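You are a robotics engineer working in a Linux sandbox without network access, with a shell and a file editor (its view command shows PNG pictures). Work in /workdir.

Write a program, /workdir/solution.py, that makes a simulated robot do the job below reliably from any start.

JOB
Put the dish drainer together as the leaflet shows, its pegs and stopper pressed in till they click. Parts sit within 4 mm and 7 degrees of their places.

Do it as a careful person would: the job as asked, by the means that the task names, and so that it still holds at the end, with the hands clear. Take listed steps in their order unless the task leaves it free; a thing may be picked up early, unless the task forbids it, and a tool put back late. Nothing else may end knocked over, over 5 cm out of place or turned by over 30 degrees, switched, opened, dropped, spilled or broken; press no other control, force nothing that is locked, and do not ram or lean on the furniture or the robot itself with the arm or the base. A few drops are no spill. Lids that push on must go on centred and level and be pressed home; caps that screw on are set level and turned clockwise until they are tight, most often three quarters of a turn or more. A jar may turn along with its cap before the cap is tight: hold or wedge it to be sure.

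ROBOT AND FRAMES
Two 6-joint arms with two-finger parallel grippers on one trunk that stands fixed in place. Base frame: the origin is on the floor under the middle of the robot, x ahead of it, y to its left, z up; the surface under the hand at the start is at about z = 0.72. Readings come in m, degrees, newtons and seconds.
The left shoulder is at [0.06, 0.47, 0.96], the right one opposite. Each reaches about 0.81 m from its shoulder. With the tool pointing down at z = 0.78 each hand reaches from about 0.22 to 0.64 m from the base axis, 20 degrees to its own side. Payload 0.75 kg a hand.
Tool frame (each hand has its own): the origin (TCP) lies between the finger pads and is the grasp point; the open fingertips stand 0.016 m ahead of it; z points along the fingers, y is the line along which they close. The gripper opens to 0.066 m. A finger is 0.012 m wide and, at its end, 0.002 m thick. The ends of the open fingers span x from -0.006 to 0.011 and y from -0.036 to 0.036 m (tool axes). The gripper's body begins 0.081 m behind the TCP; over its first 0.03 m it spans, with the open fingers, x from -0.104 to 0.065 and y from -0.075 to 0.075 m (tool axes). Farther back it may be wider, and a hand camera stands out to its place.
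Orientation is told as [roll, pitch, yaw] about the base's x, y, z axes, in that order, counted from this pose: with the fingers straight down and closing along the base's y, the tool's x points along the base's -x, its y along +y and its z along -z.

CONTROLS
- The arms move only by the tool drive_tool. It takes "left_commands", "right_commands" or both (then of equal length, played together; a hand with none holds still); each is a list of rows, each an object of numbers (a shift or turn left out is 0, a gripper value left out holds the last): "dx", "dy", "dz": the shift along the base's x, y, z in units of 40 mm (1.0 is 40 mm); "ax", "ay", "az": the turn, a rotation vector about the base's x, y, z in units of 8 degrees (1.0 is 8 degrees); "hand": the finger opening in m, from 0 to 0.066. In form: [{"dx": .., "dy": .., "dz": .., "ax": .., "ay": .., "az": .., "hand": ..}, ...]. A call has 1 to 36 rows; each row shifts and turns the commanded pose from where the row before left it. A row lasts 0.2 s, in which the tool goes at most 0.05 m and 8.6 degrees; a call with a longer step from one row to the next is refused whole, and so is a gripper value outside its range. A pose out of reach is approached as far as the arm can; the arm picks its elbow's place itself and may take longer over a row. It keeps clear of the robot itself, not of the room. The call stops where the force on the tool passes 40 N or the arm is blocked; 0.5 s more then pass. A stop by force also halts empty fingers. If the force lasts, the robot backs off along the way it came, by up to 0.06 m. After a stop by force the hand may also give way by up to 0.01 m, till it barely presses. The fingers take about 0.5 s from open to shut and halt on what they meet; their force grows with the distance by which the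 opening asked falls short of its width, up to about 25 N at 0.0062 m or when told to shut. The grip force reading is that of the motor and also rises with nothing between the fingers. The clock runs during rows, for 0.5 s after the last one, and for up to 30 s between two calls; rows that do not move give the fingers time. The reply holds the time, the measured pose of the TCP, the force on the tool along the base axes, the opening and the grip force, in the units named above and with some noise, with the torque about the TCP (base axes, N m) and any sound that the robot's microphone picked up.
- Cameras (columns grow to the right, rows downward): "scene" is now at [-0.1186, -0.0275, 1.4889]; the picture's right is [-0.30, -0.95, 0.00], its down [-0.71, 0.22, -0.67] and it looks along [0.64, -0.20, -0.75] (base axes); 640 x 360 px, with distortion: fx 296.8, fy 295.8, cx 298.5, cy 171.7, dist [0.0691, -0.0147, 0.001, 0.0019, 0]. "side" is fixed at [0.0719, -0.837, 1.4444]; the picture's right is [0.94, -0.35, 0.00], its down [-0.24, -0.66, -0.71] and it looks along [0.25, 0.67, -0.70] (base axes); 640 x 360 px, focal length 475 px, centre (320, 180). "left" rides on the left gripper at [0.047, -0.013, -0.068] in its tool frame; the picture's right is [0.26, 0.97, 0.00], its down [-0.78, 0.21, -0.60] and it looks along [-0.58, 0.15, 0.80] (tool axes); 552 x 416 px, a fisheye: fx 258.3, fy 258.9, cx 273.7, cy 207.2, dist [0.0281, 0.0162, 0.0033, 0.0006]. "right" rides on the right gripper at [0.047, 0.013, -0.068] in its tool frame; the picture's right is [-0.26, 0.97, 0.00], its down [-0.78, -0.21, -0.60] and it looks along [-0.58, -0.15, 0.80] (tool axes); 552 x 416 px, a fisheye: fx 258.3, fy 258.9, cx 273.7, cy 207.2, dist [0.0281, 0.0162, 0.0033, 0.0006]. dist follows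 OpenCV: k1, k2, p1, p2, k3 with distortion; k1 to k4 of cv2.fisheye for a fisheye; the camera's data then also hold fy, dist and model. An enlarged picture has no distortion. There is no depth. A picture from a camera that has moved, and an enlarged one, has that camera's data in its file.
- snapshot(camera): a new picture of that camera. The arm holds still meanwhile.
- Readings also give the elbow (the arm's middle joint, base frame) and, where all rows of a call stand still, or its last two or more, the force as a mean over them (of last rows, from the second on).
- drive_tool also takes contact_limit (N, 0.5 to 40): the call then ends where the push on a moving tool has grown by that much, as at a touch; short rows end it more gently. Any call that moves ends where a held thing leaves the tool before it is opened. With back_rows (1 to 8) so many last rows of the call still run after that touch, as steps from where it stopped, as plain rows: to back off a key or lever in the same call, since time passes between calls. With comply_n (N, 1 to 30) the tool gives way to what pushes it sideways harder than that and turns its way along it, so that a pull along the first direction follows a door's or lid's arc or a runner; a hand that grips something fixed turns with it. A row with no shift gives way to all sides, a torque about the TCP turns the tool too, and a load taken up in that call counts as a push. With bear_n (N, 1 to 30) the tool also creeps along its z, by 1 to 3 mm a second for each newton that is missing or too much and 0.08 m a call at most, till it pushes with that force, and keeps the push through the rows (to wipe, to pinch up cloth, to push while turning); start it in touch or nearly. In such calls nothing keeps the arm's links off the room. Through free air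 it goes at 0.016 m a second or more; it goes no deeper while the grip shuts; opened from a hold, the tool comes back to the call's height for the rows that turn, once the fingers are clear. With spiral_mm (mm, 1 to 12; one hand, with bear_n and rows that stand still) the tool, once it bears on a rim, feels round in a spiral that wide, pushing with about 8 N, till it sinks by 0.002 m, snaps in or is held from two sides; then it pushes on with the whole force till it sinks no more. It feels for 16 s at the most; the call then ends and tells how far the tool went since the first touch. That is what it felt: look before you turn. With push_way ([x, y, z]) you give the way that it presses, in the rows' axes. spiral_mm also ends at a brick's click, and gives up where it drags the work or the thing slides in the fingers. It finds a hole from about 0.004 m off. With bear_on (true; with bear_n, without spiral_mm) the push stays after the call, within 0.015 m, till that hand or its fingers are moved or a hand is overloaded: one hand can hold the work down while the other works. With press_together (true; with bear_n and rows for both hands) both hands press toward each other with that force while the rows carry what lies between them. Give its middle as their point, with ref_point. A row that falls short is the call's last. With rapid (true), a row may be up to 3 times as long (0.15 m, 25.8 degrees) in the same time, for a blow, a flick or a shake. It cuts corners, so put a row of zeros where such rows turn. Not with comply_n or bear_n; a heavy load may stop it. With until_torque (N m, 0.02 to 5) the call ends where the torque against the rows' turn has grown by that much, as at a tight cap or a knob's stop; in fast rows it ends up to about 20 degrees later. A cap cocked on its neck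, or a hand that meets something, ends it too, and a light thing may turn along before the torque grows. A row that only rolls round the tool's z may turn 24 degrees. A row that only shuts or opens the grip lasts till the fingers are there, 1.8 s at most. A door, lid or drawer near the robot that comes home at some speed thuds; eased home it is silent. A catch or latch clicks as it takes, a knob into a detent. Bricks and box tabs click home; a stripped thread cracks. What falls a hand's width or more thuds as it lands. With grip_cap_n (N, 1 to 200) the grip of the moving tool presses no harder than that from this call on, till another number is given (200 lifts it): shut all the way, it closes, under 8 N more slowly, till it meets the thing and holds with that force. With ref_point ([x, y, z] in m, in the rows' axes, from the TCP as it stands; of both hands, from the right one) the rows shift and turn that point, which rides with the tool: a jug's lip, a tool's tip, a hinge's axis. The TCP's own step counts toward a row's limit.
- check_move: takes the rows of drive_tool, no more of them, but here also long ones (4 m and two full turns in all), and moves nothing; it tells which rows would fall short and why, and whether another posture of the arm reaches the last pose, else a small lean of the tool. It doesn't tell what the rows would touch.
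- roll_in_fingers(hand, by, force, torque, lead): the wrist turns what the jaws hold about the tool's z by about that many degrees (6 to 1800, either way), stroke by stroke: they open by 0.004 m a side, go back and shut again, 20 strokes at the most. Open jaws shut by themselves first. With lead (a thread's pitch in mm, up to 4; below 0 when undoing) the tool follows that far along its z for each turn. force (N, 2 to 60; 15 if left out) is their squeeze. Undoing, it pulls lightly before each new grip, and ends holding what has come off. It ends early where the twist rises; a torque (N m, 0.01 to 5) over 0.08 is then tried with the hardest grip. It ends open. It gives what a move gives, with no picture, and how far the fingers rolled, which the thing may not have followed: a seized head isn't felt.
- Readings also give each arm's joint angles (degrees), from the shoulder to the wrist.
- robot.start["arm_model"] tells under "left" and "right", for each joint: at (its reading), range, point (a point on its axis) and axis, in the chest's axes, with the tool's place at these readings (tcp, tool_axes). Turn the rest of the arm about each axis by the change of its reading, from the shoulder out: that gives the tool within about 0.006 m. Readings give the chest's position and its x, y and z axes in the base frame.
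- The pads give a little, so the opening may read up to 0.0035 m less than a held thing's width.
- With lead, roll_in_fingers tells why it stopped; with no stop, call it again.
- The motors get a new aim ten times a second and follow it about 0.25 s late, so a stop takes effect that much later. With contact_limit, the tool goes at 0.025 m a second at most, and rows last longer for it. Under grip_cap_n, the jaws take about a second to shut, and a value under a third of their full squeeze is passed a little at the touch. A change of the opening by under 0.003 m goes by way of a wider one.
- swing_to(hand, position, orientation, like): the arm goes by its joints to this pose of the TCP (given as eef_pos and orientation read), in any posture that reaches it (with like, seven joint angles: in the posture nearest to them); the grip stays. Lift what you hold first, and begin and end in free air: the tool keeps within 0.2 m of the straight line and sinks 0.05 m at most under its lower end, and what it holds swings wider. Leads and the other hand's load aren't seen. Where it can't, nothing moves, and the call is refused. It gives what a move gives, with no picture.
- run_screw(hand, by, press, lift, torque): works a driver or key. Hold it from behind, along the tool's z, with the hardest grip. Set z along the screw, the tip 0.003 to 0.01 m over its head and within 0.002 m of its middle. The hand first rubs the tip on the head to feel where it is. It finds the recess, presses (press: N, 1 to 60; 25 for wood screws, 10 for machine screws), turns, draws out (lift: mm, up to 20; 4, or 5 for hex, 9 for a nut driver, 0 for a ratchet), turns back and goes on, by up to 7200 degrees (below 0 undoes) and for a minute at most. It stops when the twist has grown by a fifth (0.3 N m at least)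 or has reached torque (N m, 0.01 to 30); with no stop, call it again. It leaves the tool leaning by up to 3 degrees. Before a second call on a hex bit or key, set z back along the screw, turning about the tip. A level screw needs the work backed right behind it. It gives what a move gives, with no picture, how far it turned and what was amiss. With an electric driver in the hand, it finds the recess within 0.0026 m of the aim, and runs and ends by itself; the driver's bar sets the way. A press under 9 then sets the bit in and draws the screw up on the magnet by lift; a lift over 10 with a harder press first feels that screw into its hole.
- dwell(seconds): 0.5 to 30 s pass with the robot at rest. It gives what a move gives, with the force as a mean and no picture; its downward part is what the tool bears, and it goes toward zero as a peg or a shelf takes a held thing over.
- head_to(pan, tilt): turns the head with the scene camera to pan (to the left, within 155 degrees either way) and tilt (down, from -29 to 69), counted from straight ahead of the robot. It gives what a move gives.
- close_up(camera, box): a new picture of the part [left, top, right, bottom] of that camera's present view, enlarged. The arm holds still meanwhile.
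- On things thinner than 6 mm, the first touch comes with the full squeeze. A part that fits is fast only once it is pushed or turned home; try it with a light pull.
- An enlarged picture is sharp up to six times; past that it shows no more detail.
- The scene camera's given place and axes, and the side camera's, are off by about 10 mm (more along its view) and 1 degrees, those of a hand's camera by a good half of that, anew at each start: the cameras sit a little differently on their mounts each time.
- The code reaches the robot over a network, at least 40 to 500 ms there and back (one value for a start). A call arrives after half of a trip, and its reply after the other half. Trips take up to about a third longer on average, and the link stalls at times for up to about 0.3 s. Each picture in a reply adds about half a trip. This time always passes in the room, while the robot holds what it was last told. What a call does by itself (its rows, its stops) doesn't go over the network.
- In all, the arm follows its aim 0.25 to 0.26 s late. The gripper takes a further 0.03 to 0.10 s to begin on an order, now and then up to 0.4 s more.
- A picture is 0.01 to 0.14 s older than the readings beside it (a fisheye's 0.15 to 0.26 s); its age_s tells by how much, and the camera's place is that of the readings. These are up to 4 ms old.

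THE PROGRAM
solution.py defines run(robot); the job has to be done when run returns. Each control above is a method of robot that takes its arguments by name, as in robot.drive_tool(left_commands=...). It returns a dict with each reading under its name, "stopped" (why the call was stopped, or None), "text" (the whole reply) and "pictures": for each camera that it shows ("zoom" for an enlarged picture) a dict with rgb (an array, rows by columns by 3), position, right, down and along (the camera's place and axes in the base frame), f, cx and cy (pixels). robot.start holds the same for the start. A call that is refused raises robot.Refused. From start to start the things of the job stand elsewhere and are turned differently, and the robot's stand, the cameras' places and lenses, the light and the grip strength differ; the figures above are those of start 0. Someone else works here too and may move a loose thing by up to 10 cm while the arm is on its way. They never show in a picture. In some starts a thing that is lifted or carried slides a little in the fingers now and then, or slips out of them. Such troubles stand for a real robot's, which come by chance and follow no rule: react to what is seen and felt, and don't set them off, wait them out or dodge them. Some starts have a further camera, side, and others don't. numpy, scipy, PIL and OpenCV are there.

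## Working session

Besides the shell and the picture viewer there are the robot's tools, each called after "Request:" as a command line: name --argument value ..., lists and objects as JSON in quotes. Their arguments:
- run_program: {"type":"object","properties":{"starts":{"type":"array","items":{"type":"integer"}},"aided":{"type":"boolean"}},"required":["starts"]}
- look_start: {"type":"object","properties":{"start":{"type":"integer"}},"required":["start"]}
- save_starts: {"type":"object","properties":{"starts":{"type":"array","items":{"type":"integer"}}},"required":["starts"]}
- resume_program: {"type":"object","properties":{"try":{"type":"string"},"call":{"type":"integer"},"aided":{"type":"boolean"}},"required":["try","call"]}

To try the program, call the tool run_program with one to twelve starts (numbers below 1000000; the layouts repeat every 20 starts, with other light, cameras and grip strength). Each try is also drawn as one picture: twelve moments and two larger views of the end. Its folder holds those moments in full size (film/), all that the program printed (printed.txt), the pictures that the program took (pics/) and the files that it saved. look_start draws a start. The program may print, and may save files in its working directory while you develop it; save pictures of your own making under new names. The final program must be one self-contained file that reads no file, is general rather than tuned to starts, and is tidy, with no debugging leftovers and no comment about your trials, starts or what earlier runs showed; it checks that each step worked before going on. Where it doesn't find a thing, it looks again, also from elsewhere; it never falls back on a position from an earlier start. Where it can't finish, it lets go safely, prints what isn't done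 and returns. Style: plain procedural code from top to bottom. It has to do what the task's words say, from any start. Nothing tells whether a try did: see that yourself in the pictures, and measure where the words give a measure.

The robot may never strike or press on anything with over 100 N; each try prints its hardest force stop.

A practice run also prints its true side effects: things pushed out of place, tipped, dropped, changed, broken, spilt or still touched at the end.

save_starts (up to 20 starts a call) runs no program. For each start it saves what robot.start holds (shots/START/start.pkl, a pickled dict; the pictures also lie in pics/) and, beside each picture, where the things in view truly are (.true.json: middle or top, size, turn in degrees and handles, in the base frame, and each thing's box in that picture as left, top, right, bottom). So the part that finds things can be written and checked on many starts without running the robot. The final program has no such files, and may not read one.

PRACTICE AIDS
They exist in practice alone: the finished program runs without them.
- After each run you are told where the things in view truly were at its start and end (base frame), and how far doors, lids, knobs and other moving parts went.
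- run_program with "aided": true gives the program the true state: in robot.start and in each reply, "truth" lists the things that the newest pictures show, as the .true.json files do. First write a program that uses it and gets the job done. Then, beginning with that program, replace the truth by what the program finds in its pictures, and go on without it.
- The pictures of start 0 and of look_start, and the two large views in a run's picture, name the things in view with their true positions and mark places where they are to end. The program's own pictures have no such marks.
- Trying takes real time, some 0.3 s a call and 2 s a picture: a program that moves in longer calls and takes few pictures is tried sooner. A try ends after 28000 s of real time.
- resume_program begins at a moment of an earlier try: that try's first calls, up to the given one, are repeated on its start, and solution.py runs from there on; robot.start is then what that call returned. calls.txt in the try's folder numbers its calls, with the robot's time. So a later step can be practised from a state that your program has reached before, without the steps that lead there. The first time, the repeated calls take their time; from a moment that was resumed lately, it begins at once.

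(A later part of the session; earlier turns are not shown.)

```bash
cd /workdir; cat src/a_geom.py src/b_shape.py src/c_models.py
```

```text
import numpy as np
import cv2
from scipy.spatial import ConvexHull

cv2.setNumThreads(1)
RNG = np.random.default_rng(1)
MM = 0.001
DEG = np.pi / 180
EX, EY, EZ = np.eye(3)


class Trouble(Exception):
    """A step did not go as planned."""


# ---------------------------------------------------------------- geometry

def unit(v):
    v = np.asarray(v, float)
    return v / (np.linalg.norm(v, axis=-1, keepdims=True) + 1e-12)


def rot(v):
    """Rotation matrix of a rotation vector."""
    return cv2.Rodrigues(np.array(v, float))[0]


def rotvec(R):
    """Rotation vector of a rotation matrix."""
    w = np.array([R[2, 1] - R[1, 2], R[0, 2] - R[2, 0], R[1, 0] - R[0, 1]]) / 2
    s, c = np.linalg.norm(w), (np.trace(R[:3, :3]) - 1) / 2
    if s < 1e-3 and c < 0:
        return cv2.Rodrigues(np.array(R[:3, :3]))[0].ravel()
    return w * (np.arctan2(s, c) / s if s > 1e-12 else 1.0)


def pose(p=(0, 0, 0), R=None):
    T = np.eye(4)
    T[:3, 3] = p
    if R is not None:
        T[:3, :3] = R
    return T


def turned(v):
    return pose(R=rot(v))


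def inv(T):
    return pose(-T[:3, :3].T @ T[:3, 3], T[:3, :3].T)


def apply(T, P):
    return np.asarray(P, float) @ T[:3, :3].T + T[:3, 3]


def nudged(T, x):
    """T shifted by x[:3] and turned about its own origin by x[3:6], both in the outer frame."""
    return pose(T[:3, 3] + x[:3], rot(x[3:6]) @ T[:3, :3])


def shifted(T, d):
    return pose(T[:3, 3] + d, T[:3, :3])


def difference(A, B):
    """The x for which nudged(B, x) is A."""
    return np.r_[A[:3, 3] - B[:3, 3], rotvec(A[:3, :3] @ B[:3, :3].T)]


def angle(a, b):
    return np.arccos(np.clip(unit(a) @ unit(b), -1, 1))


def turn_between(a, b):
    """The smallest rotation that takes direction a to direction b."""
    return rot(unit(np.cross(a, b)) * angle(a, b))


def spread(*groups):
    """A diagonal square root of a covariance, from groups of standard deviations."""
    return np.diag(np.concatenate([np.atleast_1d(g) for g in groups]).astype(float))


# ---------------------------------------------------------------- shapes
# A shape is a set of convex solids and of edge samples. A sample is a row of: point, tangent,
# the normals of the two faces that meet there, a direction to the marked side, and its kind.
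# The marked side is the brighter one (LIGHT), the more teal one (TEAL), the more yellow one
# (WOOD) or the less yellow one (GREY); a PLAIN edge may be any change of colour. A STEP is a
# LIGHT edge that shows only where the wall below it is in view.

LIGHT, TEAL, WOOD, GREY, PLAIN, STEP = range(6)


def box(centre, size):
    corners = np.array([[x, y, z] for x in (-.5, .5) for y in (-.5, .5) for z in (-.5, .5)])
    return np.array(centre) + corners * size


def circle(r, z, centre=(0, 0), n=32):
    a = np.arange(n) * 2 * np.pi / n
    return np.c_[centre[0] + r * np.cos(a), centre[1] + r * np.sin(a), np.full(n, z)]


def lathe(profile, centre=(0, 0), n=32):
    return np.vstack([circle(r, z, centre, n) for r, z in profile])


def rounded(sx, sy, r, z, centre=(0, 0), n=6):
    """A rectangle with round corners, anticlockwise."""
    points = []
    for k, (i, j) in enumerate(((1, 1), (-1, 1), (-1, -1), (1, -1))):
        for a in (np.linspace(0, 1, n) + k) * np.pi / 2 if r else [0]:
            points.append([centre[0] + i * (sx / 2 - r) + r * np.cos(a),
                           centre[1] + j * (sy / 2 - r) + r * np.sin(a), z])
    return np.array(points)


def samples_along(a, b, step, *rest):
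    n = max(1, round(np.linalg.norm(b - a) / step))
    t = (np.arange(n)[:, None] + .5) / n
    return np.c_[a + t * (b - a), np.tile(np.hstack([unit(b - a), *rest]), (n, 1))]


def marks(loop, kind, inside, step=2 * MM, normal=EZ):
    """Samples round an anticlockwise loop on a face; inside tells where its marked side is."""
    rows = []
    for a, b in zip(loop, np.roll(loop, -1, 0)):
        side = np.cross(normal, unit(b - a)) * (1 if inside else -1)
        rows.append(samples_along(a, b, step, normal, normal, side, kind))
    return np.vstack(rows)


def outline(points, kind, step=2 * MM):
    """Samples on the edges of a convex solid, of which a view uses those on its silhouette."""
    hull = ConvexHull(points)
    rows = []
    for i, neighbours in enumerate(hull.neighbors):
        for k, j in enumerate(neighbours):
            n1, n2 = hull.equations[i, :3], hull.equations[j, :3]
            if j > i and n1 @ n2 < .9999:
                a, b = points[np.delete(hull.simplices[i], k)]
                rows.append(samples_along(a, b, step, n1, n2, -unit(n1 + n2), kind))
    return np.vstack(rows)


def surface(solids, step):
    """Points about a step apart all over some convex solids."""
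    points = list(solids)
    for solid in solids:
        for a, b, c in solid[ConvexHull(solid).simplices]:
            n = int(np.linalg.norm([a - b, b - c, c - a], axis=1).max() / step) + 1
            i, j = np.triu_indices(n + 1)
            points.append((np.outer(i, a) + np.outer(j - i, b) + np.outer(n - j, c)) / n)
    points = np.vstack(points)
    return points[np.unique(np.round(points / step).astype(int) @ [1, 1000, 1000000], return_index=True)[1]]


def shape(solids, edges=(), step=5 * MM):
    planes = [np.unique(ConvexHull(s).equations.round(6), axis=0) for s in solids]
    centres = np.array([(s.min(0) + s.max(0)) / 2 for s in solids])
    radii = np.array([np.linalg.norm(s - c, axis=1).max() for s, c in zip(solids, centres)])
    return dict(points=np.vstack(solids), planes=planes, centres=centres, radii=radii,
                cloud=surface(solids, step),
                edges=np.vstack(edges) if len(edges) else np.zeros((0, 16)))


def blocked(body, eye, points, reach, grow):
    """Which rays from eye to points meet the grown body before reach (1 is at the point).

    Roughly known solids right next to the eye are the camera's own housing, and don't count."""
    rays = points - eye
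    along = unit(rays)
    offsets = body['centres'] - eye
    off_axis = (offsets ** 2).sum(1) - (along @ offsets.T) ** 2
    near = off_axis < (body['radii'] + abs(grow)) ** 2
    hit = np.zeros(len(points), bool)
    reach = np.broadcast_to(reach, len(points))
    for k in np.flatnonzero(near.any(0)):
        index = np.flatnonzero(near[:, k] & ~hit)
        planes = body['planes'][k]
        outside = planes[:, :3] @ eye + planes[:, 3]
        if outside.max() < 15 * MM and grow > 2 * MM:
            continue
        rate = rays[index] @ planes[:, :3].T
        t = (grow - outside) / np.where(abs(rate) < 1e-12, 1e-12, rate)
        enter = np.where(rate <= -1e-12, t, 0).max(1)
        leave = np.where(rate > -1e-12, t, 1e9).min(1)
        hit[index] = (enter < leave) & (enter < reach[index]) & (leave > 0)
    return hit


def clearance(body, points, far=.03):
    """About how far each point is outside the body, up to far."""
    gap = np.full(len(points), far)
    distance = (points ** 2).sum(1)[:, None] - 2 * points @ body['centres'].T + (body['centres'] ** 2).sum(1)
    near = distance < (body['radii'] + far) ** 2
    for k in np.flatnonzero(near.any(0)):
        planes, index = body['planes'][k], near[:, k]
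        gap[index] = np.minimum(gap[index], (points[index] @ planes[:, :3].T + planes[:, 3]).max(1))
    return gap


def tube(path, radius, kind, n=16, step=2 * MM):
    """The solids and the edge samples of a wire along a path in the x-z plane."""
    tangents = unit(np.gradient(np.vstack([[0, 0, 0], np.cumsum(unit(np.diff(path, axis=0)), 0)]), axis=0))
    a = np.arange(n)[:, None] * 2 * np.pi / n
    rings, before, after = ([np.cos(a + d) * EY + np.sin(a + d) * np.cross(EY, t) for t in tangents]
                            for d in (0, -np.pi / n, np.pi / n))
    solids, rows = [], []
    for i in range(len(path) - 1):
        start, end = path[i] + radius * rings[i], path[i + 1] + radius * rings[i + 1]
        solids.append(np.vstack([start, end]))
        for k in range(n):
            n1, n2 = (unit(v[i][k] + v[i + 1][k]) for v in (before, after))
            rows.append(samples_along(start[k], end[k], step, n1, n2, -unit(n1 + n2), kind))
    return solids, rows


# ---------------------------------------------------------------- the kit and the hands
# The world frame is the tray's: x away from the robot, y to its left, z = 0 on the work board.
# A part's origin is the middle of its lower end. Sizes are in mm where they are scaled by MM.

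FLOOR, TABLE = 4 * MM, -10 * MM
CHANNELS = np.array([[-78, 40], [22, 40]]) * MM
RECESS, DRAIN = np.array([35.9, -116]) * MM, np.array([-70.1, -116]) * MM
SOCKETS = np.array([[77.9, -40], [77.9, 40], [77.9, 120]]) * MM
HOLES = (np.arange(6) - 2.5) * 34 * MM


def walls(centre, length, width, thick, top):
    """The four walls round a pocket, and the edges of their top."""
    solids = [box((centre[0] + s * (length + thick) / 2, centre[1], top / 2), (thick, width + 2 * thick, top))
              for s in (1, -1)]
    solids += [box((centre[0], centre[1] + s * (width + thick) / 2, top / 2), (length + 2 * thick, thick, top))
               for s in (1, -1)]
    return solids, [marks(rounded(length, width, 0, top, centre), STEP, False),
                    marks(rounded(length + 2 * thick, width + 2 * thick, 0, top, centre), STEP, True)]


def collar(centre, outer, inner, top):
    return ([lathe([(outer, 0), (outer, top)], centre, 16)],
            [marks(circle(outer, top, centre), STEP, True), marks(circle(inner, top, centre, 24), LIGHT, False)])


def tray_shape():
    pieces = [walls(c, *np.array([25.15, 221.15, 3.5, 13.5]) * MM) for c in CHANNELS]
    pieces += [walls(RECESS, *np.array([101.2, 57.2, 3.65, 18.9]) * MM)]
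    pieces += [collar(DRAIN, *np.array([15.1, 10.35, 13]) * MM)]
    pieces += [collar(c, *np.array([10.5, 6.2, 25]) * MM) for c in SOCKETS]
    rim = walls((0, 0), *np.array([212, 312, 4, 12]) * MM)[0]
    return shape(rim + [s for solids, _ in pieces for s in solids], [e for _, edges in pieces for e in edges])


def stopper_shape():
    solids = [lathe(p) * MM for p in ([(8.7, 0), (10.1, 1.5), (10.1, 7)], [(15.25, 7), (15.25, 9.2)],
                                      [(7.1, 9.2), (7.6, 27), (5.4, 28.7)])]
    return shape(solids, [outline(s, TEAL, MM) for s in solids])


def rail_shape():
    solid = box((0, 0, 12), (24, 220, 24)) * MM
    holes = [marks(circle(2.95 * MM, 24 * MM, (0, y), 16), LIGHT, False) for y in HOLES]
    return shape([solid], [outline(solid, WOOD)] + holes)


def hoop_shape():
    a = np.linspace(0, np.pi / 2, 6)
    half = np.vstack([[50, 0, 0], np.c_[26 + 24 * np.cos(a), 0 * a, 71 + 24 * np.sin(a)]]) * MM
    return shape(*tube(np.vstack([half, half[::-1] * [-1, 1, 1]]), 2.5 * MM, PLAIN))


def peg_shape():
    shaft = lathe([(5.8, 0), (5.8, 104.6)]) * MM
    cap = lathe([(6.95, 104.6), (6.95, 119), (5.6, 122.5), (3.2, 123.6)]) * MM
    return shape([shaft, cap], [outline(shaft, WOOD), outline(cap, TEAL)])


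def cup_shape():
    hull = np.vstack([rounded(100, 56, 7, 0), rounded(100, 56, 7, 94.3), rounded(98.6, 54.6, 6.3, 95)]) * MM
    mouth = marks(rounded(94.6, 50.6, 4.3, 95) * MM, LIGHT, False)
    sides = walls((0, 0), *np.array([94.6, 50.6, 2.7, 95]) * MM)[0]
    return dict(shape([hull], [outline(hull, TEAL), mouth]), cloud=shape(sides)['cloud'])


def divider_shape():
    side = np.vstack([rounded(49, 224, 12, 0)[:12, :2], [[-24.5, 0], [24.5, 0]]])
    solid = np.vstack([np.c_[np.full(len(side), s), side] for s in (1.35, -1.35)]) * MM
    return shape([solid], [outline(solid, PLAIN)])


def finger_shape(side):
    """In the tool frame of a shut hand."""
    tip = [[-3.4, 0, 16], [6.9, 0, 16], [-3.4, 2, 16], [6.4, 2, 16]]
    middle = [[-23.5, 5.57, -40], [17, 5.57, -40], [-16, 26, -40], [18, 26, -40]]
    back = [[x, y, -81] for x in (-30, 24) for y in (5.57, 34)]
    solids = [np.array(s) * [1, side, 1] * MM for s in (tip + middle, middle + back)]
    edges = outline(solids[0], LIGHT, MM)
    edges[:, 12:15] *= -1
    return dict(shape(solids, [edges[edges[:, 2] > -35 * MM]], 8 * MM), slack=1.2 * MM)


def palm_shape(side):
    solids = [box((0, 0, -96), (74, 150, 30)), box((49, 13 * side, -88), (44, 46, 44)),
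              box((-62, 0, -138), (86, 50, 64)), box((0, 0, -165), (76, 84, 110))]
    return dict(shape([s * MM for s in solids], step=20 * MM), slack=4 * MM)


SHAPES = dict(tray=tray_shape(), stopper=stopper_shape(), rail=rail_shape(), hoop=hoop_shape(), peg=peg_shape(),
              cup=cup_shape(), divider=divider_shape())
HOLDERS = dict(hoop=shape([box((x, 0, 10), (22, 62, 20)) * MM for x in (50, -50)]),
               peg=shape([lathe([(13.5, 0), (13.5, 20)], n=12) * MM]),
               divider=shape([box((0, 0, 10), (22, 62, 20)) * MM]))
BOARD = shape([box((-40, 0, -5), (330, 780, 10)) * MM], step=.1)
LEAFLET = shape([np.array([[x, y, z] for x, z in ((130, -10), (260, -10), (200, 290), (260, 290))
                           for y in (-190, 190)]) * MM], step=.1)
SURROUNDINGS = shape([box((0, 0, -60), (700, 1500, 100)) * MM, box((0, 0, 0), (220, 320, 2 * FLOOR / MM)) * MM,
                      BOARD['points'], LEAFLET['points']], step=.5)
FINGERS = {side: finger_shape(side) for side in (1, -1)}
PALMS = dict(left=palm_shape(-1), right=palm_shape(1))
FOREARM = dict(shape([box((0, 0, 150), (66, 70, 340)) * MM], step=30 * MM), slack=8 * MM)
```

```bash
cd /workdir; cat src/d_vision.py src/e_arm.py
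```

```text
# ---------------------------------------------------------------- fitting shapes to pictures

def camera_pose(pic):
    u, _, v = np.linalg.svd(np.array([pic['right'], pic['down'], pic['along']], float).T)
    return pose(pic['position'], u @ v)


def project(pic, P):
    """Pixels of points given in the camera's frame."""
    x, y, z = P[..., 0], P[..., 1], P[..., 2]
    if pic.get('model') == 'fisheye':
        k = pic['dist']
        r = np.hypot(x, y) + 1e-12
        t = np.arctan2(r, z)
        s = t * (1 + t ** 2 * (k[0] + t ** 2 * (k[1] + t ** 2 * (k[2] + t ** 2 * k[3])))) / r
        a, b = x * s, y * s
    else:
        z = np.maximum(z, 1e-3)
        a, b = x / z, y / z
        if pic.get('dist') is not None:
            k1, k2, p1, p2, k3 = pic['dist']
            r = np.minimum(a * a + b * b, 3.0)
            s = 1 + r * (k1 + r * (k2 + r * k3))
            a, b = (a * s + 2 * p1 * a * b + p2 * (r + 2 * a * a),
                    b * s + p1 * (r + 2 * b * b) + 2 * p2 * a * b)
    return np.stack([pic['f'] * a + pic['cx'] - .5, pic.get('fy', pic['f']) * b + pic['cy'] - .5], -1)


def in_picture(pic, uv, margin=4):
    height, width = pic['rgb'].shape[:2]
    inside = ((uv > margin) & (uv < np.array([width, height]) - 1 - margin)).all(-1)
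    if pic.get('model') == 'fisheye':
        inside &= np.linalg.norm(uv - [pic['cx'], pic['cy']], axis=-1) < 1.08 * pic['f']
    return inside


def hues(rgb):
    """Brightness, and how teal and how yellow, along the last axis."""
    r, g, b = rgb[..., 0], rgb[..., 1], rgb[..., 2]
    total = r + g + b + 25
    return total, (g + b - 2 * r) / total, (r + g - 2 * b) / total


def smoothed(pic):
    if 'smooth' not in pic:
        pic['smooth'] = cv2.GaussianBlur(np.asarray(pic['rgb'], np.float32), (0, 0), .7)
    return pic['smooth']


def visible_samples(pic, camera, things, k, most):
    """The edge samples of things[k] that this picture should show."""
    body, T = things[k]
    rows = body['edges']
    eye = apply(inv(T), camera[:3, 3])
    view = unit(eye - rows[:, :3])
    a, b = (rows[:, 6:9] * view).sum(1), (rows[:, 9:12] * view).sum(1)
    is_mark = (rows[:, 6:9] == rows[:, 9:12]).all(1)
    keep = np.where(is_mark, a > .15, a * b < 0) & (abs((rows[:, 3:6] * view).sum(1)) < .997)
    keep &= (rows[:, 15] != STEP) | ((rows[:, 12:15] * view).sum(1) < .25)
    rows, is_mark = rows[keep], is_mark[keep]
    rows[rows[:, 15] == STEP, 15] = LIGHT
    keep = in_picture(pic, project(pic, apply(inv(camera) @ T, rows[:, :3])))
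    rows, is_mark = rows[keep], is_mark[keep]
    if len(rows) > 2 * most:
        keep = np.linspace(0, len(rows) - 1, 2 * most).astype(int)
        rows, is_mark = rows[keep], is_mark[keep]
    rows = rows[~blocked(body, eye, rows[:, :3], np.where(is_mark, .999, 1e3), -.25 * MM)]
    for j, (other, U) in enumerate(things):
        if j != k and len(rows):
            to_other = inv(U) @ T
            rows = rows[~blocked(other, apply(to_other, eye), apply(to_other, rows[:, :3]), .995,
                                 other.get('slack', .3 * MM))]
    return rows[np.linspace(0, len(rows) - 1, min(len(rows), most)).astype(int)]


def edge_terms(pics, scene, x, wanted, most):
    """For each picture and wanted thing: pixels, normals and the pixels' derivatives by x."""
    steps = [scene(x)] + [scene(x + 1e-3 * e) for e in np.eye(len(x))]
    cameras, things = steps[0]
    terms = []
    for i, pic in enumerate(pics):
        for k in wanted:
            rows = visible_samples(pic, cameras[i], things, k, most)
            if len(rows) < 3:
                continue
            views = np.array([inv(c[i]) @ t[k][1] for c, t in steps])
            all_uv = project(pic, rows[:, :3] @ views[:, :3, :3].transpose(0, 2, 1) + views[:, None, :3, 3])
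            uv = all_uv[0]
            tangent = unit(project(pic, apply(views[0], rows[:, :3] + 1e-4 * rows[:, 3:6])) - uv)
            side = project(pic, apply(views[0], rows[:, :3] + 1e-4 * rows[:, 12:15])) - uv
            normal = tangent[:, ::-1] * [1, -1]
            normal *= np.where((normal * side).sum(1) < 0, -1, 1)[:, None]
            depth = np.linalg.norm(apply(views[0], rows[:, :3]), axis=1)
            terms.append(dict(pic=pic, view=i, thing=k, uv=uv, normal=normal, rows=rows,
                              kind=rows[:, 15].astype(int), scale=pic['f'] / depth,
                              J=((all_uv[1:] - uv) / 1e-3).transpose(1, 2, 0)))
    return terms


def edge_offsets(term, radius):
    """For each sample, the way to the best edge along its normal, and that edge's strength."""
    uv, normal, kind = term['uv'], term['normal'], term['kind'][:, None]
    half = int(np.ceil(radius.max())) + 3
    d = np.arange(-half, half + 1)
    line = uv[:, None] + d[:, None] * normal[:, None]
    profile = 0
    for along in (-1.5, 0, 1.5):
        at = (line + along * (normal[:, ::-1] * [1, -1])[:, None]).astype(np.float32)
        profile = profile + cv2.remap(smoothed(term['pic']), at, None, cv2.INTER_LINEAR,
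                                      borderMode=cv2.BORDER_REPLICATE) / 3
    total, teal, yellow = hues(profile)
    change = (profile[:, 3:-1] - profile[:, 1:-3]) / 2
    size = np.linalg.norm(change, axis=2) * 3 ** .5
    size = np.where(kind == LIGHT, np.maximum(change.sum(2), 0), size)
    teal, yellow = teal[:, 4:] - teal[:, :-4], yellow[:, 4:] - yellow[:, :-4]
    gate = np.select([kind == TEAL, kind == WOOD, kind == GREY], [teal / .25, yellow / .06, -yellow / .06], 1)
    contrast = size / total[:, 2:-2]
    strength = (contrast / (contrast + .02) * np.clip(gate, 0, 1))[:, 1:-1]
    before, here, after = size[:, :-2], size[:, 1:-1], size[:, 2:]
    offset = d[3:-3] + np.clip((before - after) / (2 * (before - 2 * here + after) - 1e-9), -.5, .5)
    merit = strength * np.exp(-(offset / radius[:, None]) ** 2) * ((here > before) & (here >= after))
    merit *= abs(offset) <= radius[:, None]
    best = np.arange(len(uv)), merit.argmax(1)
    return offset[best], np.where(merit[best] > 0, strength[best], 0)


def edge_maps(pic, kind, shrink):
    """Edge strength of one kind for twelve directions of the normal, in a smaller picture."""
    key = 'maps', kind, shrink
    if key not in pic:
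        fine = max(1, shrink // 2)
        image = cv2.resize(smoothed(pic), None, fx=1 / fine, fy=1 / fine, interpolation=cv2.INTER_AREA)
        total, teal, yellow = hues(image)
        layers = {LIGHT: [np.log(total)], TEAL: [teal * .4], WOOD: [yellow], GREY: [-yellow],
                  PLAIN: [np.log(total), yellow]}[kind]
        slopes = [(cv2.Sobel(v, -1, 1, 0) / 8, cv2.Sobel(v, -1, 0, 1) / 8) for v in layers]
        size = (int(np.ceil(pic['rgb'].shape[1] / shrink)), int(np.ceil(pic['rgb'].shape[0] / shrink)))
        maps = []
        for a in np.arange(12) * np.pi / 6:
            c, s = np.float32(np.cos(a)), np.float32(np.sin(a))
            across = [gx * c + gy * s for gx, gy in slopes]
            across = sum(map(abs, across)) if kind == PLAIN else across[0]
            across = np.maximum(across - 1.2 * sum(abs(gy * c - gx * s) for gx, gy in slopes) - .002, 0)
            small = cv2.resize(across / (across + .02), size, interpolation=cv2.INTER_AREA)
            maps.append(np.sqrt(cv2.GaussianBlur(small, (0, 0), .7)))
        maps = np.array(maps)
        maps[:, [0, -1]] = maps[:, :, [0, -1]] = maps.mean()
        pic[key] = maps
    return pic[key]


def map_scores(pic, kind, normal, uv, shrink):
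    """Edge strength at the pixels uv, whose last but one axis runs over the samples."""
    score = np.zeros(uv.shape[:-1], np.float32)
    direction = np.round(np.arctan2(normal[..., 1], normal[..., 0]) * 6 / np.pi).astype(int) % 12
    for k in np.unique(kind):
        maps, chosen = edge_maps(pic, k, shrink), kind == k
        column = np.clip(((uv[..., chosen, 0] + .5) / shrink).astype(int), 0, maps.shape[2] - 1)
        row = np.clip(((uv[..., chosen, 1] + .5) / shrink).astype(int), 0, maps.shape[1] - 1)
        score[..., chosen] = maps[direction[..., chosen], row, column]
    return score


def rough_search(pics, scene, x, wanted):
    """A random search over x, from coarse to fine, for the best overall match of edges."""
    terms = edge_terms(pics, scene, x, wanted, 130)
    if not terms:
        return x
    motion = np.concatenate([np.einsum('nk,nkd->nd', t['normal'], t['J']) for t in terms])
    strengths, axes = np.linalg.eigh(motion.T @ motion / len(motion))
    pixels = np.sqrt(np.maximum(strengths, 1e-9))
    shrink = int(2 ** np.clip(np.round(np.log2(pixels.max() / 3)), 1, 4))
    crowd = RNG.normal(size=(1500, len(x))) * 1.1 * (pixels > .4 * shrink) @ axes.T
    crowd[0] = 0
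    while True:
        for narrow in (1.0, .6, .4):
            score = sum(map_scores(t['pic'], t['kind'], t['normal'],
                                   t['uv'] + (crowd @ t['J'].reshape(-1, len(x)).T).reshape(len(crowd), -1, 2),
                                   shrink).sum(1) for t in terms) / len(motion)
            best = crowd[np.argsort(.002 * ((x + crowd) ** 2).sum(1) - score)[:30]]
            step = np.minimum(narrow * shrink * .7 / pixels, .5 * narrow)
            crowd = np.r_[best, np.repeat(best, 10, 0) + RNG.normal(size=(300, len(x))) * step @ axes.T]
        if shrink <= 2:
            return x + best[0]
        shrink //= 2


def fit(pics, scene, root, wanted, rough=True, start=None):
    """Fits the unknowns of scene(x) -> (camera poses, things) to the pictures.

    root is the square root of their covariance beforehand. Gives x, its new root, and for each
    wanted thing how many of its samples lie on an edge and how many were looked at."""
    def scaled(z):
        return scene(root @ z)

    z = np.zeros(root.shape[1]) if start is None else np.linalg.lstsq(root, start, rcond=None)[0]
    if rough:
        z = rough_search(pics, scaled, z, wanted)
    information = np.eye(len(z))
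    for radius in (6, 4, 2.5, 2):
        terms = edge_terms(pics, scaled, z, wanted, 350)
        if not terms:
            break
        for t in terms:
            t['noise'] = np.hypot(.35, .1 * MM * t['scale'])
            t['offset'], t['strength'] = edge_offsets(t, radius * t['noise'] / .45)
        A = np.concatenate([np.einsum('nk,nkd->nd', t['normal'], t['J']) for t in terms])
        offset, strength, noise = (np.concatenate([t[k] for t in terms]) for k in ('offset', 'strength', 'noise'))
        step = np.zeros(len(z))
        for width in (2.0, 1.4, 1.0, .7):
            miss = (offset - A @ step) / noise
            weight = .15 * strength ** 2 / noise ** 2 / (1 + (miss / (width * radius)) ** 2) ** 2
            information = A.T @ (A * weight[:, None]) + np.eye(len(z))
            step = np.linalg.solve(information, A.T @ (weight * offset) - z)
        z = z + step
        for t in terms:
            t['miss'] = t['offset'] - np.einsum('nk,nkd->nd', t['normal'], t['J']) @ step
            t['good'] = (abs(t['miss']) < 2.2 * t['noise']) & (t['strength'] > .25)
    good = {k: sum(int(t['good'].sum()) for t in terms if t['thing'] == k) for k in wanted}
    seen = {k: sum(len(t['good']) for t in terms if t['thing'] == k) for k in wanted}
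    return dict(x=root @ z, root=root @ np.linalg.cholesky(np.linalg.inv(information)), odd=np.linalg.norm(z),
                good=good, seen=seen, share={k: good[k] / max(seen[k], 1) for k in wanted}, terms=terms)


def mosaic(tiles):
    """One wide picture from enlarged pictures of the same camera."""
    f = tiles[0]['f']
    low = np.min([[-t['cx'] * f / t['f'], -t['cy'] * f / t['f']] for t in tiles], 0)
    high = np.max([(np.array(t['rgb'].shape[1::-1]) - [t['cx'], t['cy']]) * f / t['f'] for t in tiles], 0)
    size = tuple(int(v) for v in high - low)
    total, weights = np.zeros((*size[::-1], 3), np.float32), np.zeros((*size[::-1], 1), np.float32)
    for t in tiles:
        s = f / t['f']
        M = np.c_[s * np.eye(2), -low - .5 - s * (np.array([t['cx'], t['cy']]) - .5)]
        rows, columns = (np.minimum(np.arange(n), np.arange(n)[::-1]) for n in t['rgb'].shape[:2])
        weight = cv2.warpAffine(np.minimum.outer(rows, columns).astype(np.float32), M, size)[..., None]
        total += weight * cv2.warpAffine(np.ascontiguousarray(t['rgb']), M, size, flags=cv2.INTER_CUBIC,
                                         borderMode=cv2.BORDER_REPLICATE)
        weights += weight
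    return dict(tiles[0], rgb=(total / (weights + 1e-6)).astype(np.uint8), cx=-low[0], cy=-low[1])


# ---------------------------------------------------------------- the arms

HANDS = 'left', 'right'
OTHER = dict(left='right', right='left')
SIDE = dict(left=1, right=-1)
UPPER_ARM, KINK, FOREARM_LENGTH, HAND_LENGTH = np.hypot(.0595, .3), np.arctan2(.0595, .3), .3, .1998
LOWEST = np.array([-120, -70, 25, -140, 12, -168]) * DEG
HIGHEST = np.array([120, 66, 150, 140, 118, 168]) * DEG
STIFFNESS = np.array([43, 265, 227, 10, 37, 10.])
DOWN = np.diag([-1., 1, -1])
WIDE = 66 * MM

STATE = {}
ARMS = {hand: {} for hand in HANDS}


def about(axis, a):
    """Rotation matrices about the x (0), y (1) or z (2) axis."""
    R = np.zeros((*np.shape(a), 3, 3))
    i, j = (axis + 1) % 3, (axis + 2) % 3
    R[..., axis, axis] = 1
    R[..., i, i] = R[..., j, j] = np.cos(a)
    R[..., j, i] = np.sin(a)
    R[..., i, j] = -np.sin(a)
    return R


def shoulder(hand):
    return np.array([.06, .47 * SIDE[hand], .96])


def chain(hand, q):
    """In the robot's frame: the tool's pose, the forearm's pose, and a point and the axis of each joint."""
    waist = about(2, q[0])
    upper = waist @ about(1, q[1])
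    fore = upper @ about(1, q[2]) @ about(2, q[3])
    tool = fore @ about(1, q[4]) @ about(2, q[5])
    root = shoulder(hand)
    elbow = root + upper @ [.0595, 0, .3]
    wrist = elbow + fore[:, 2] * FOREARM_LENGTH
    return (pose(wrist + tool[:, 2] * HAND_LENGTH, tool), pose(elbow, fore),
            np.array([root, root, elbow, wrist, wrist, wrist]),
            np.array([EZ, waist[:, 1], waist[:, 1], fore[:, 2], fore[:, 1], tool[:, 2]]))


def jacobian(hand, q):
    T, _, points, axes = chain(hand, q)
    return np.vstack([np.cross(axes, T[:3, 3] - points).T, axes.T])


def solve_joints(hand, T):
    """Joint angles for poses in the robot's frame; out of reach, the elbow comes out straight."""
    w = T[..., :3, 3] - T[..., :3, 2] * HAND_LENGTH - shoulder(hand)
    c = ((w ** 2).sum(-1) - UPPER_ARM ** 2 - FOREARM_LENGTH ** 2) / (2 * UPPER_ARM * FOREARM_LENGTH)
    bend = np.arccos(np.clip(c, -1, 1))
    waist = np.arctan2(w[..., 1], w[..., 0])
    upper = (np.arctan2(np.hypot(w[..., 0], w[..., 1]), w[..., 2])
             - np.arctan2(FOREARM_LENGTH * np.sin(bend), UPPER_ARM + FOREARM_LENGTH * np.cos(bend)))
    M = about(1, -upper - bend) @ about(2, -waist) @ T[..., :3, :3]
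    return np.stack([waist, upper - KINK, bend + KINK, np.arctan2(M[..., 1, 2], M[..., 0, 2]),
                     np.arccos(np.clip(M[..., 2, 2], -1, 1)), np.arctan2(M[..., 2, 1], -M[..., 2, 0])], -1)


def loads(hand, q):
    """The torque of the arm's own weight at each joint."""
    T, _, points, axes = chain(hand, q)
    masses = (points[2], 1.0, 2), (points[3], 1.0, 3), (T[:3, 3], .3, 6)
    torque = np.zeros(6)
    for point, mass, n in masses:
        lever = point - points[:n]
        torque[:n] += 9.81 * mass * (axes[:n, 1] * lever[:, 0] - axes[:n, 0] * lever[:, 1])
    return torque


def lead(hand, q, way):
    """How far each joint's aim must lie from q, for it to rest there (way 0) or to move up to it (1, -1)."""
    load = loads(hand, q)
    friction = np.array([.18, .52, .02, .15, .19, .17]) + np.array([0, .08, .1, .4, .2, 0]) * abs(load)
    up, down = ARMS[hand]['learnt']
    return ((friction * way - np.array([0, .175, .12, .6, .28, 0]) * load) * DEG
            + (up + down) / 2 + way * (up - down) / 2)


def read_pose(reply, hand):
    roll, pitch, yaw = np.radians(reply[hand + '_orientation'])
    return pose(reply[hand + '_eef_pos'], about(2, yaw) @ about(1, pitch) @ about(0, roll) @ DOWN)


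def take_readings(reply):
    """Notes each arm's joint angles, made finer by the reading of its pose, and its opening."""
    for hand in HANDS:
        q = np.radians(np.delete(reply[hand + '_joint angles'], 2))
        q[[0, 3, 5]] *= -SIDE[hand]
        weight = np.r_[[1 / (.1 * MM)] * 3, [1 / (.1 * DEG)] * 3]
        A = np.vstack([jacobian(hand, q) * weight[:, None], np.eye(6) / (.05 * DEG)])
        miss = difference(read_pose(reply, hand), chain(hand, q)[0])
        q += np.linalg.lstsq(A, np.r_[miss * weight, np.zeros(6)], rcond=None)[0]
        ARMS[hand].update(q=q, opening=reply[hand + '_gripper_width'])
    return reply


def swing(hand, q):
    """Goes through free air by the robot's own means, after which the commanded pose is known."""
    aim = chain(hand, q + lead(hand, q, 0))[0]
    R = aim[:3, :3] @ DOWN
    angles = np.degrees([np.arctan2(R[2, 1], R[2, 2]), -np.arcsin(R[2, 0]), np.arctan2(R[1, 0], R[0, 0])])
    take_readings(STATE['robot'].swing_to(hand=hand, position=aim[:3, 3].tolist(), orientation=angles.tolist()))
    ARMS[hand]['aim'] = aim


def send(hand, aims, opening=None, **options):
    """Commands these joint angles, a row each. Gives the whole text of the replies."""
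    arm, rows, poses = ARMS[hand], [], [ARMS[hand]['aim']]
    for q in aims:
        step = difference(chain(hand, q)[0], poses[-1])
        n = int(max(np.linalg.norm(step[:3]) / .048, np.linalg.norm(step[3:]) / (8.3 * DEG))) + 1
        for _ in range(n):
            values = np.r_[step[:3] / .04, step[3:] / (8 * DEG)] / n
            rows.append(dict(zip(('dx', 'dy', 'dz', 'ax', 'ay', 'az'), values.tolist())))
            poses.append(nudged(poses[-1], step / n))
    if opening is not None:
        rows[0]['hand'] = float(opening)
    text = ''
    for i in range(0, len(rows), 36):
        reply = take_readings(STATE['robot'].drive_tool(**{hand + '_commands': rows[i:i + 36]}, **options))
        arm['aim'] = poses[min(i + 36, len(rows))]
        text += reply['text']
        if reply['stopped']:
            arm['aim'] = chain(hand, arm['q'] + lead(hand, arm['q'], 0))[0]
            raise Trouble(f"the {hand} arm was stopped: {reply['stopped']}")
    return text


def follow(hand, path, opening=None, free=True):
    """Drives the joints along a path, making up for sag and friction, and leaves them at ease."""
    arm = ARMS[hand]
    steps = np.diff(np.vstack([arm['q'], path]), axis=0)
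    ways = np.sign(steps) * (abs(steps).sum(0) > .05 * DEG)
    aims = [q + lead(hand, q, way) for q, way in zip(path, ways)]
    text = send(hand, aims + aims[-1:] * 3 + [path[-1] + lead(hand, path[-1], 0)], opening)
    miss = path[-1] - arm['q']
    if free and abs(miss).max() < 1.5 * DEG:
        arm['learnt'] += .25 * np.clip(miss, -.4 * DEG, .4 * DEG) * [ways[-1] > 0, ways[-1] < 0]
    return text


def joint_line(hand, a, b, pace=1.0):
    """Rows of joint angles from a to b that start and end gently."""
    tools = [chain(hand, a + (b - a) * t)[0] for t in np.linspace(0, 1, 7)]
    steps = np.array([difference(u, v) for u, v in zip(tools, tools[1:])])
    rows = max(np.linalg.norm(steps[:, :3], axis=1).max() * 6 / .03,
               np.linalg.norm(steps[:, 3:], axis=1).max() * 6 / (6.5 * DEG), abs(b - a).max() / (7 * DEG))
    speed = np.ones(int(rows / pace) + 3)
    speed[[0, -1]], speed[[1, -2]] = .25, .65
    return a + (b - a) * (np.cumsum(speed) / speed.sum())[:, None]
```

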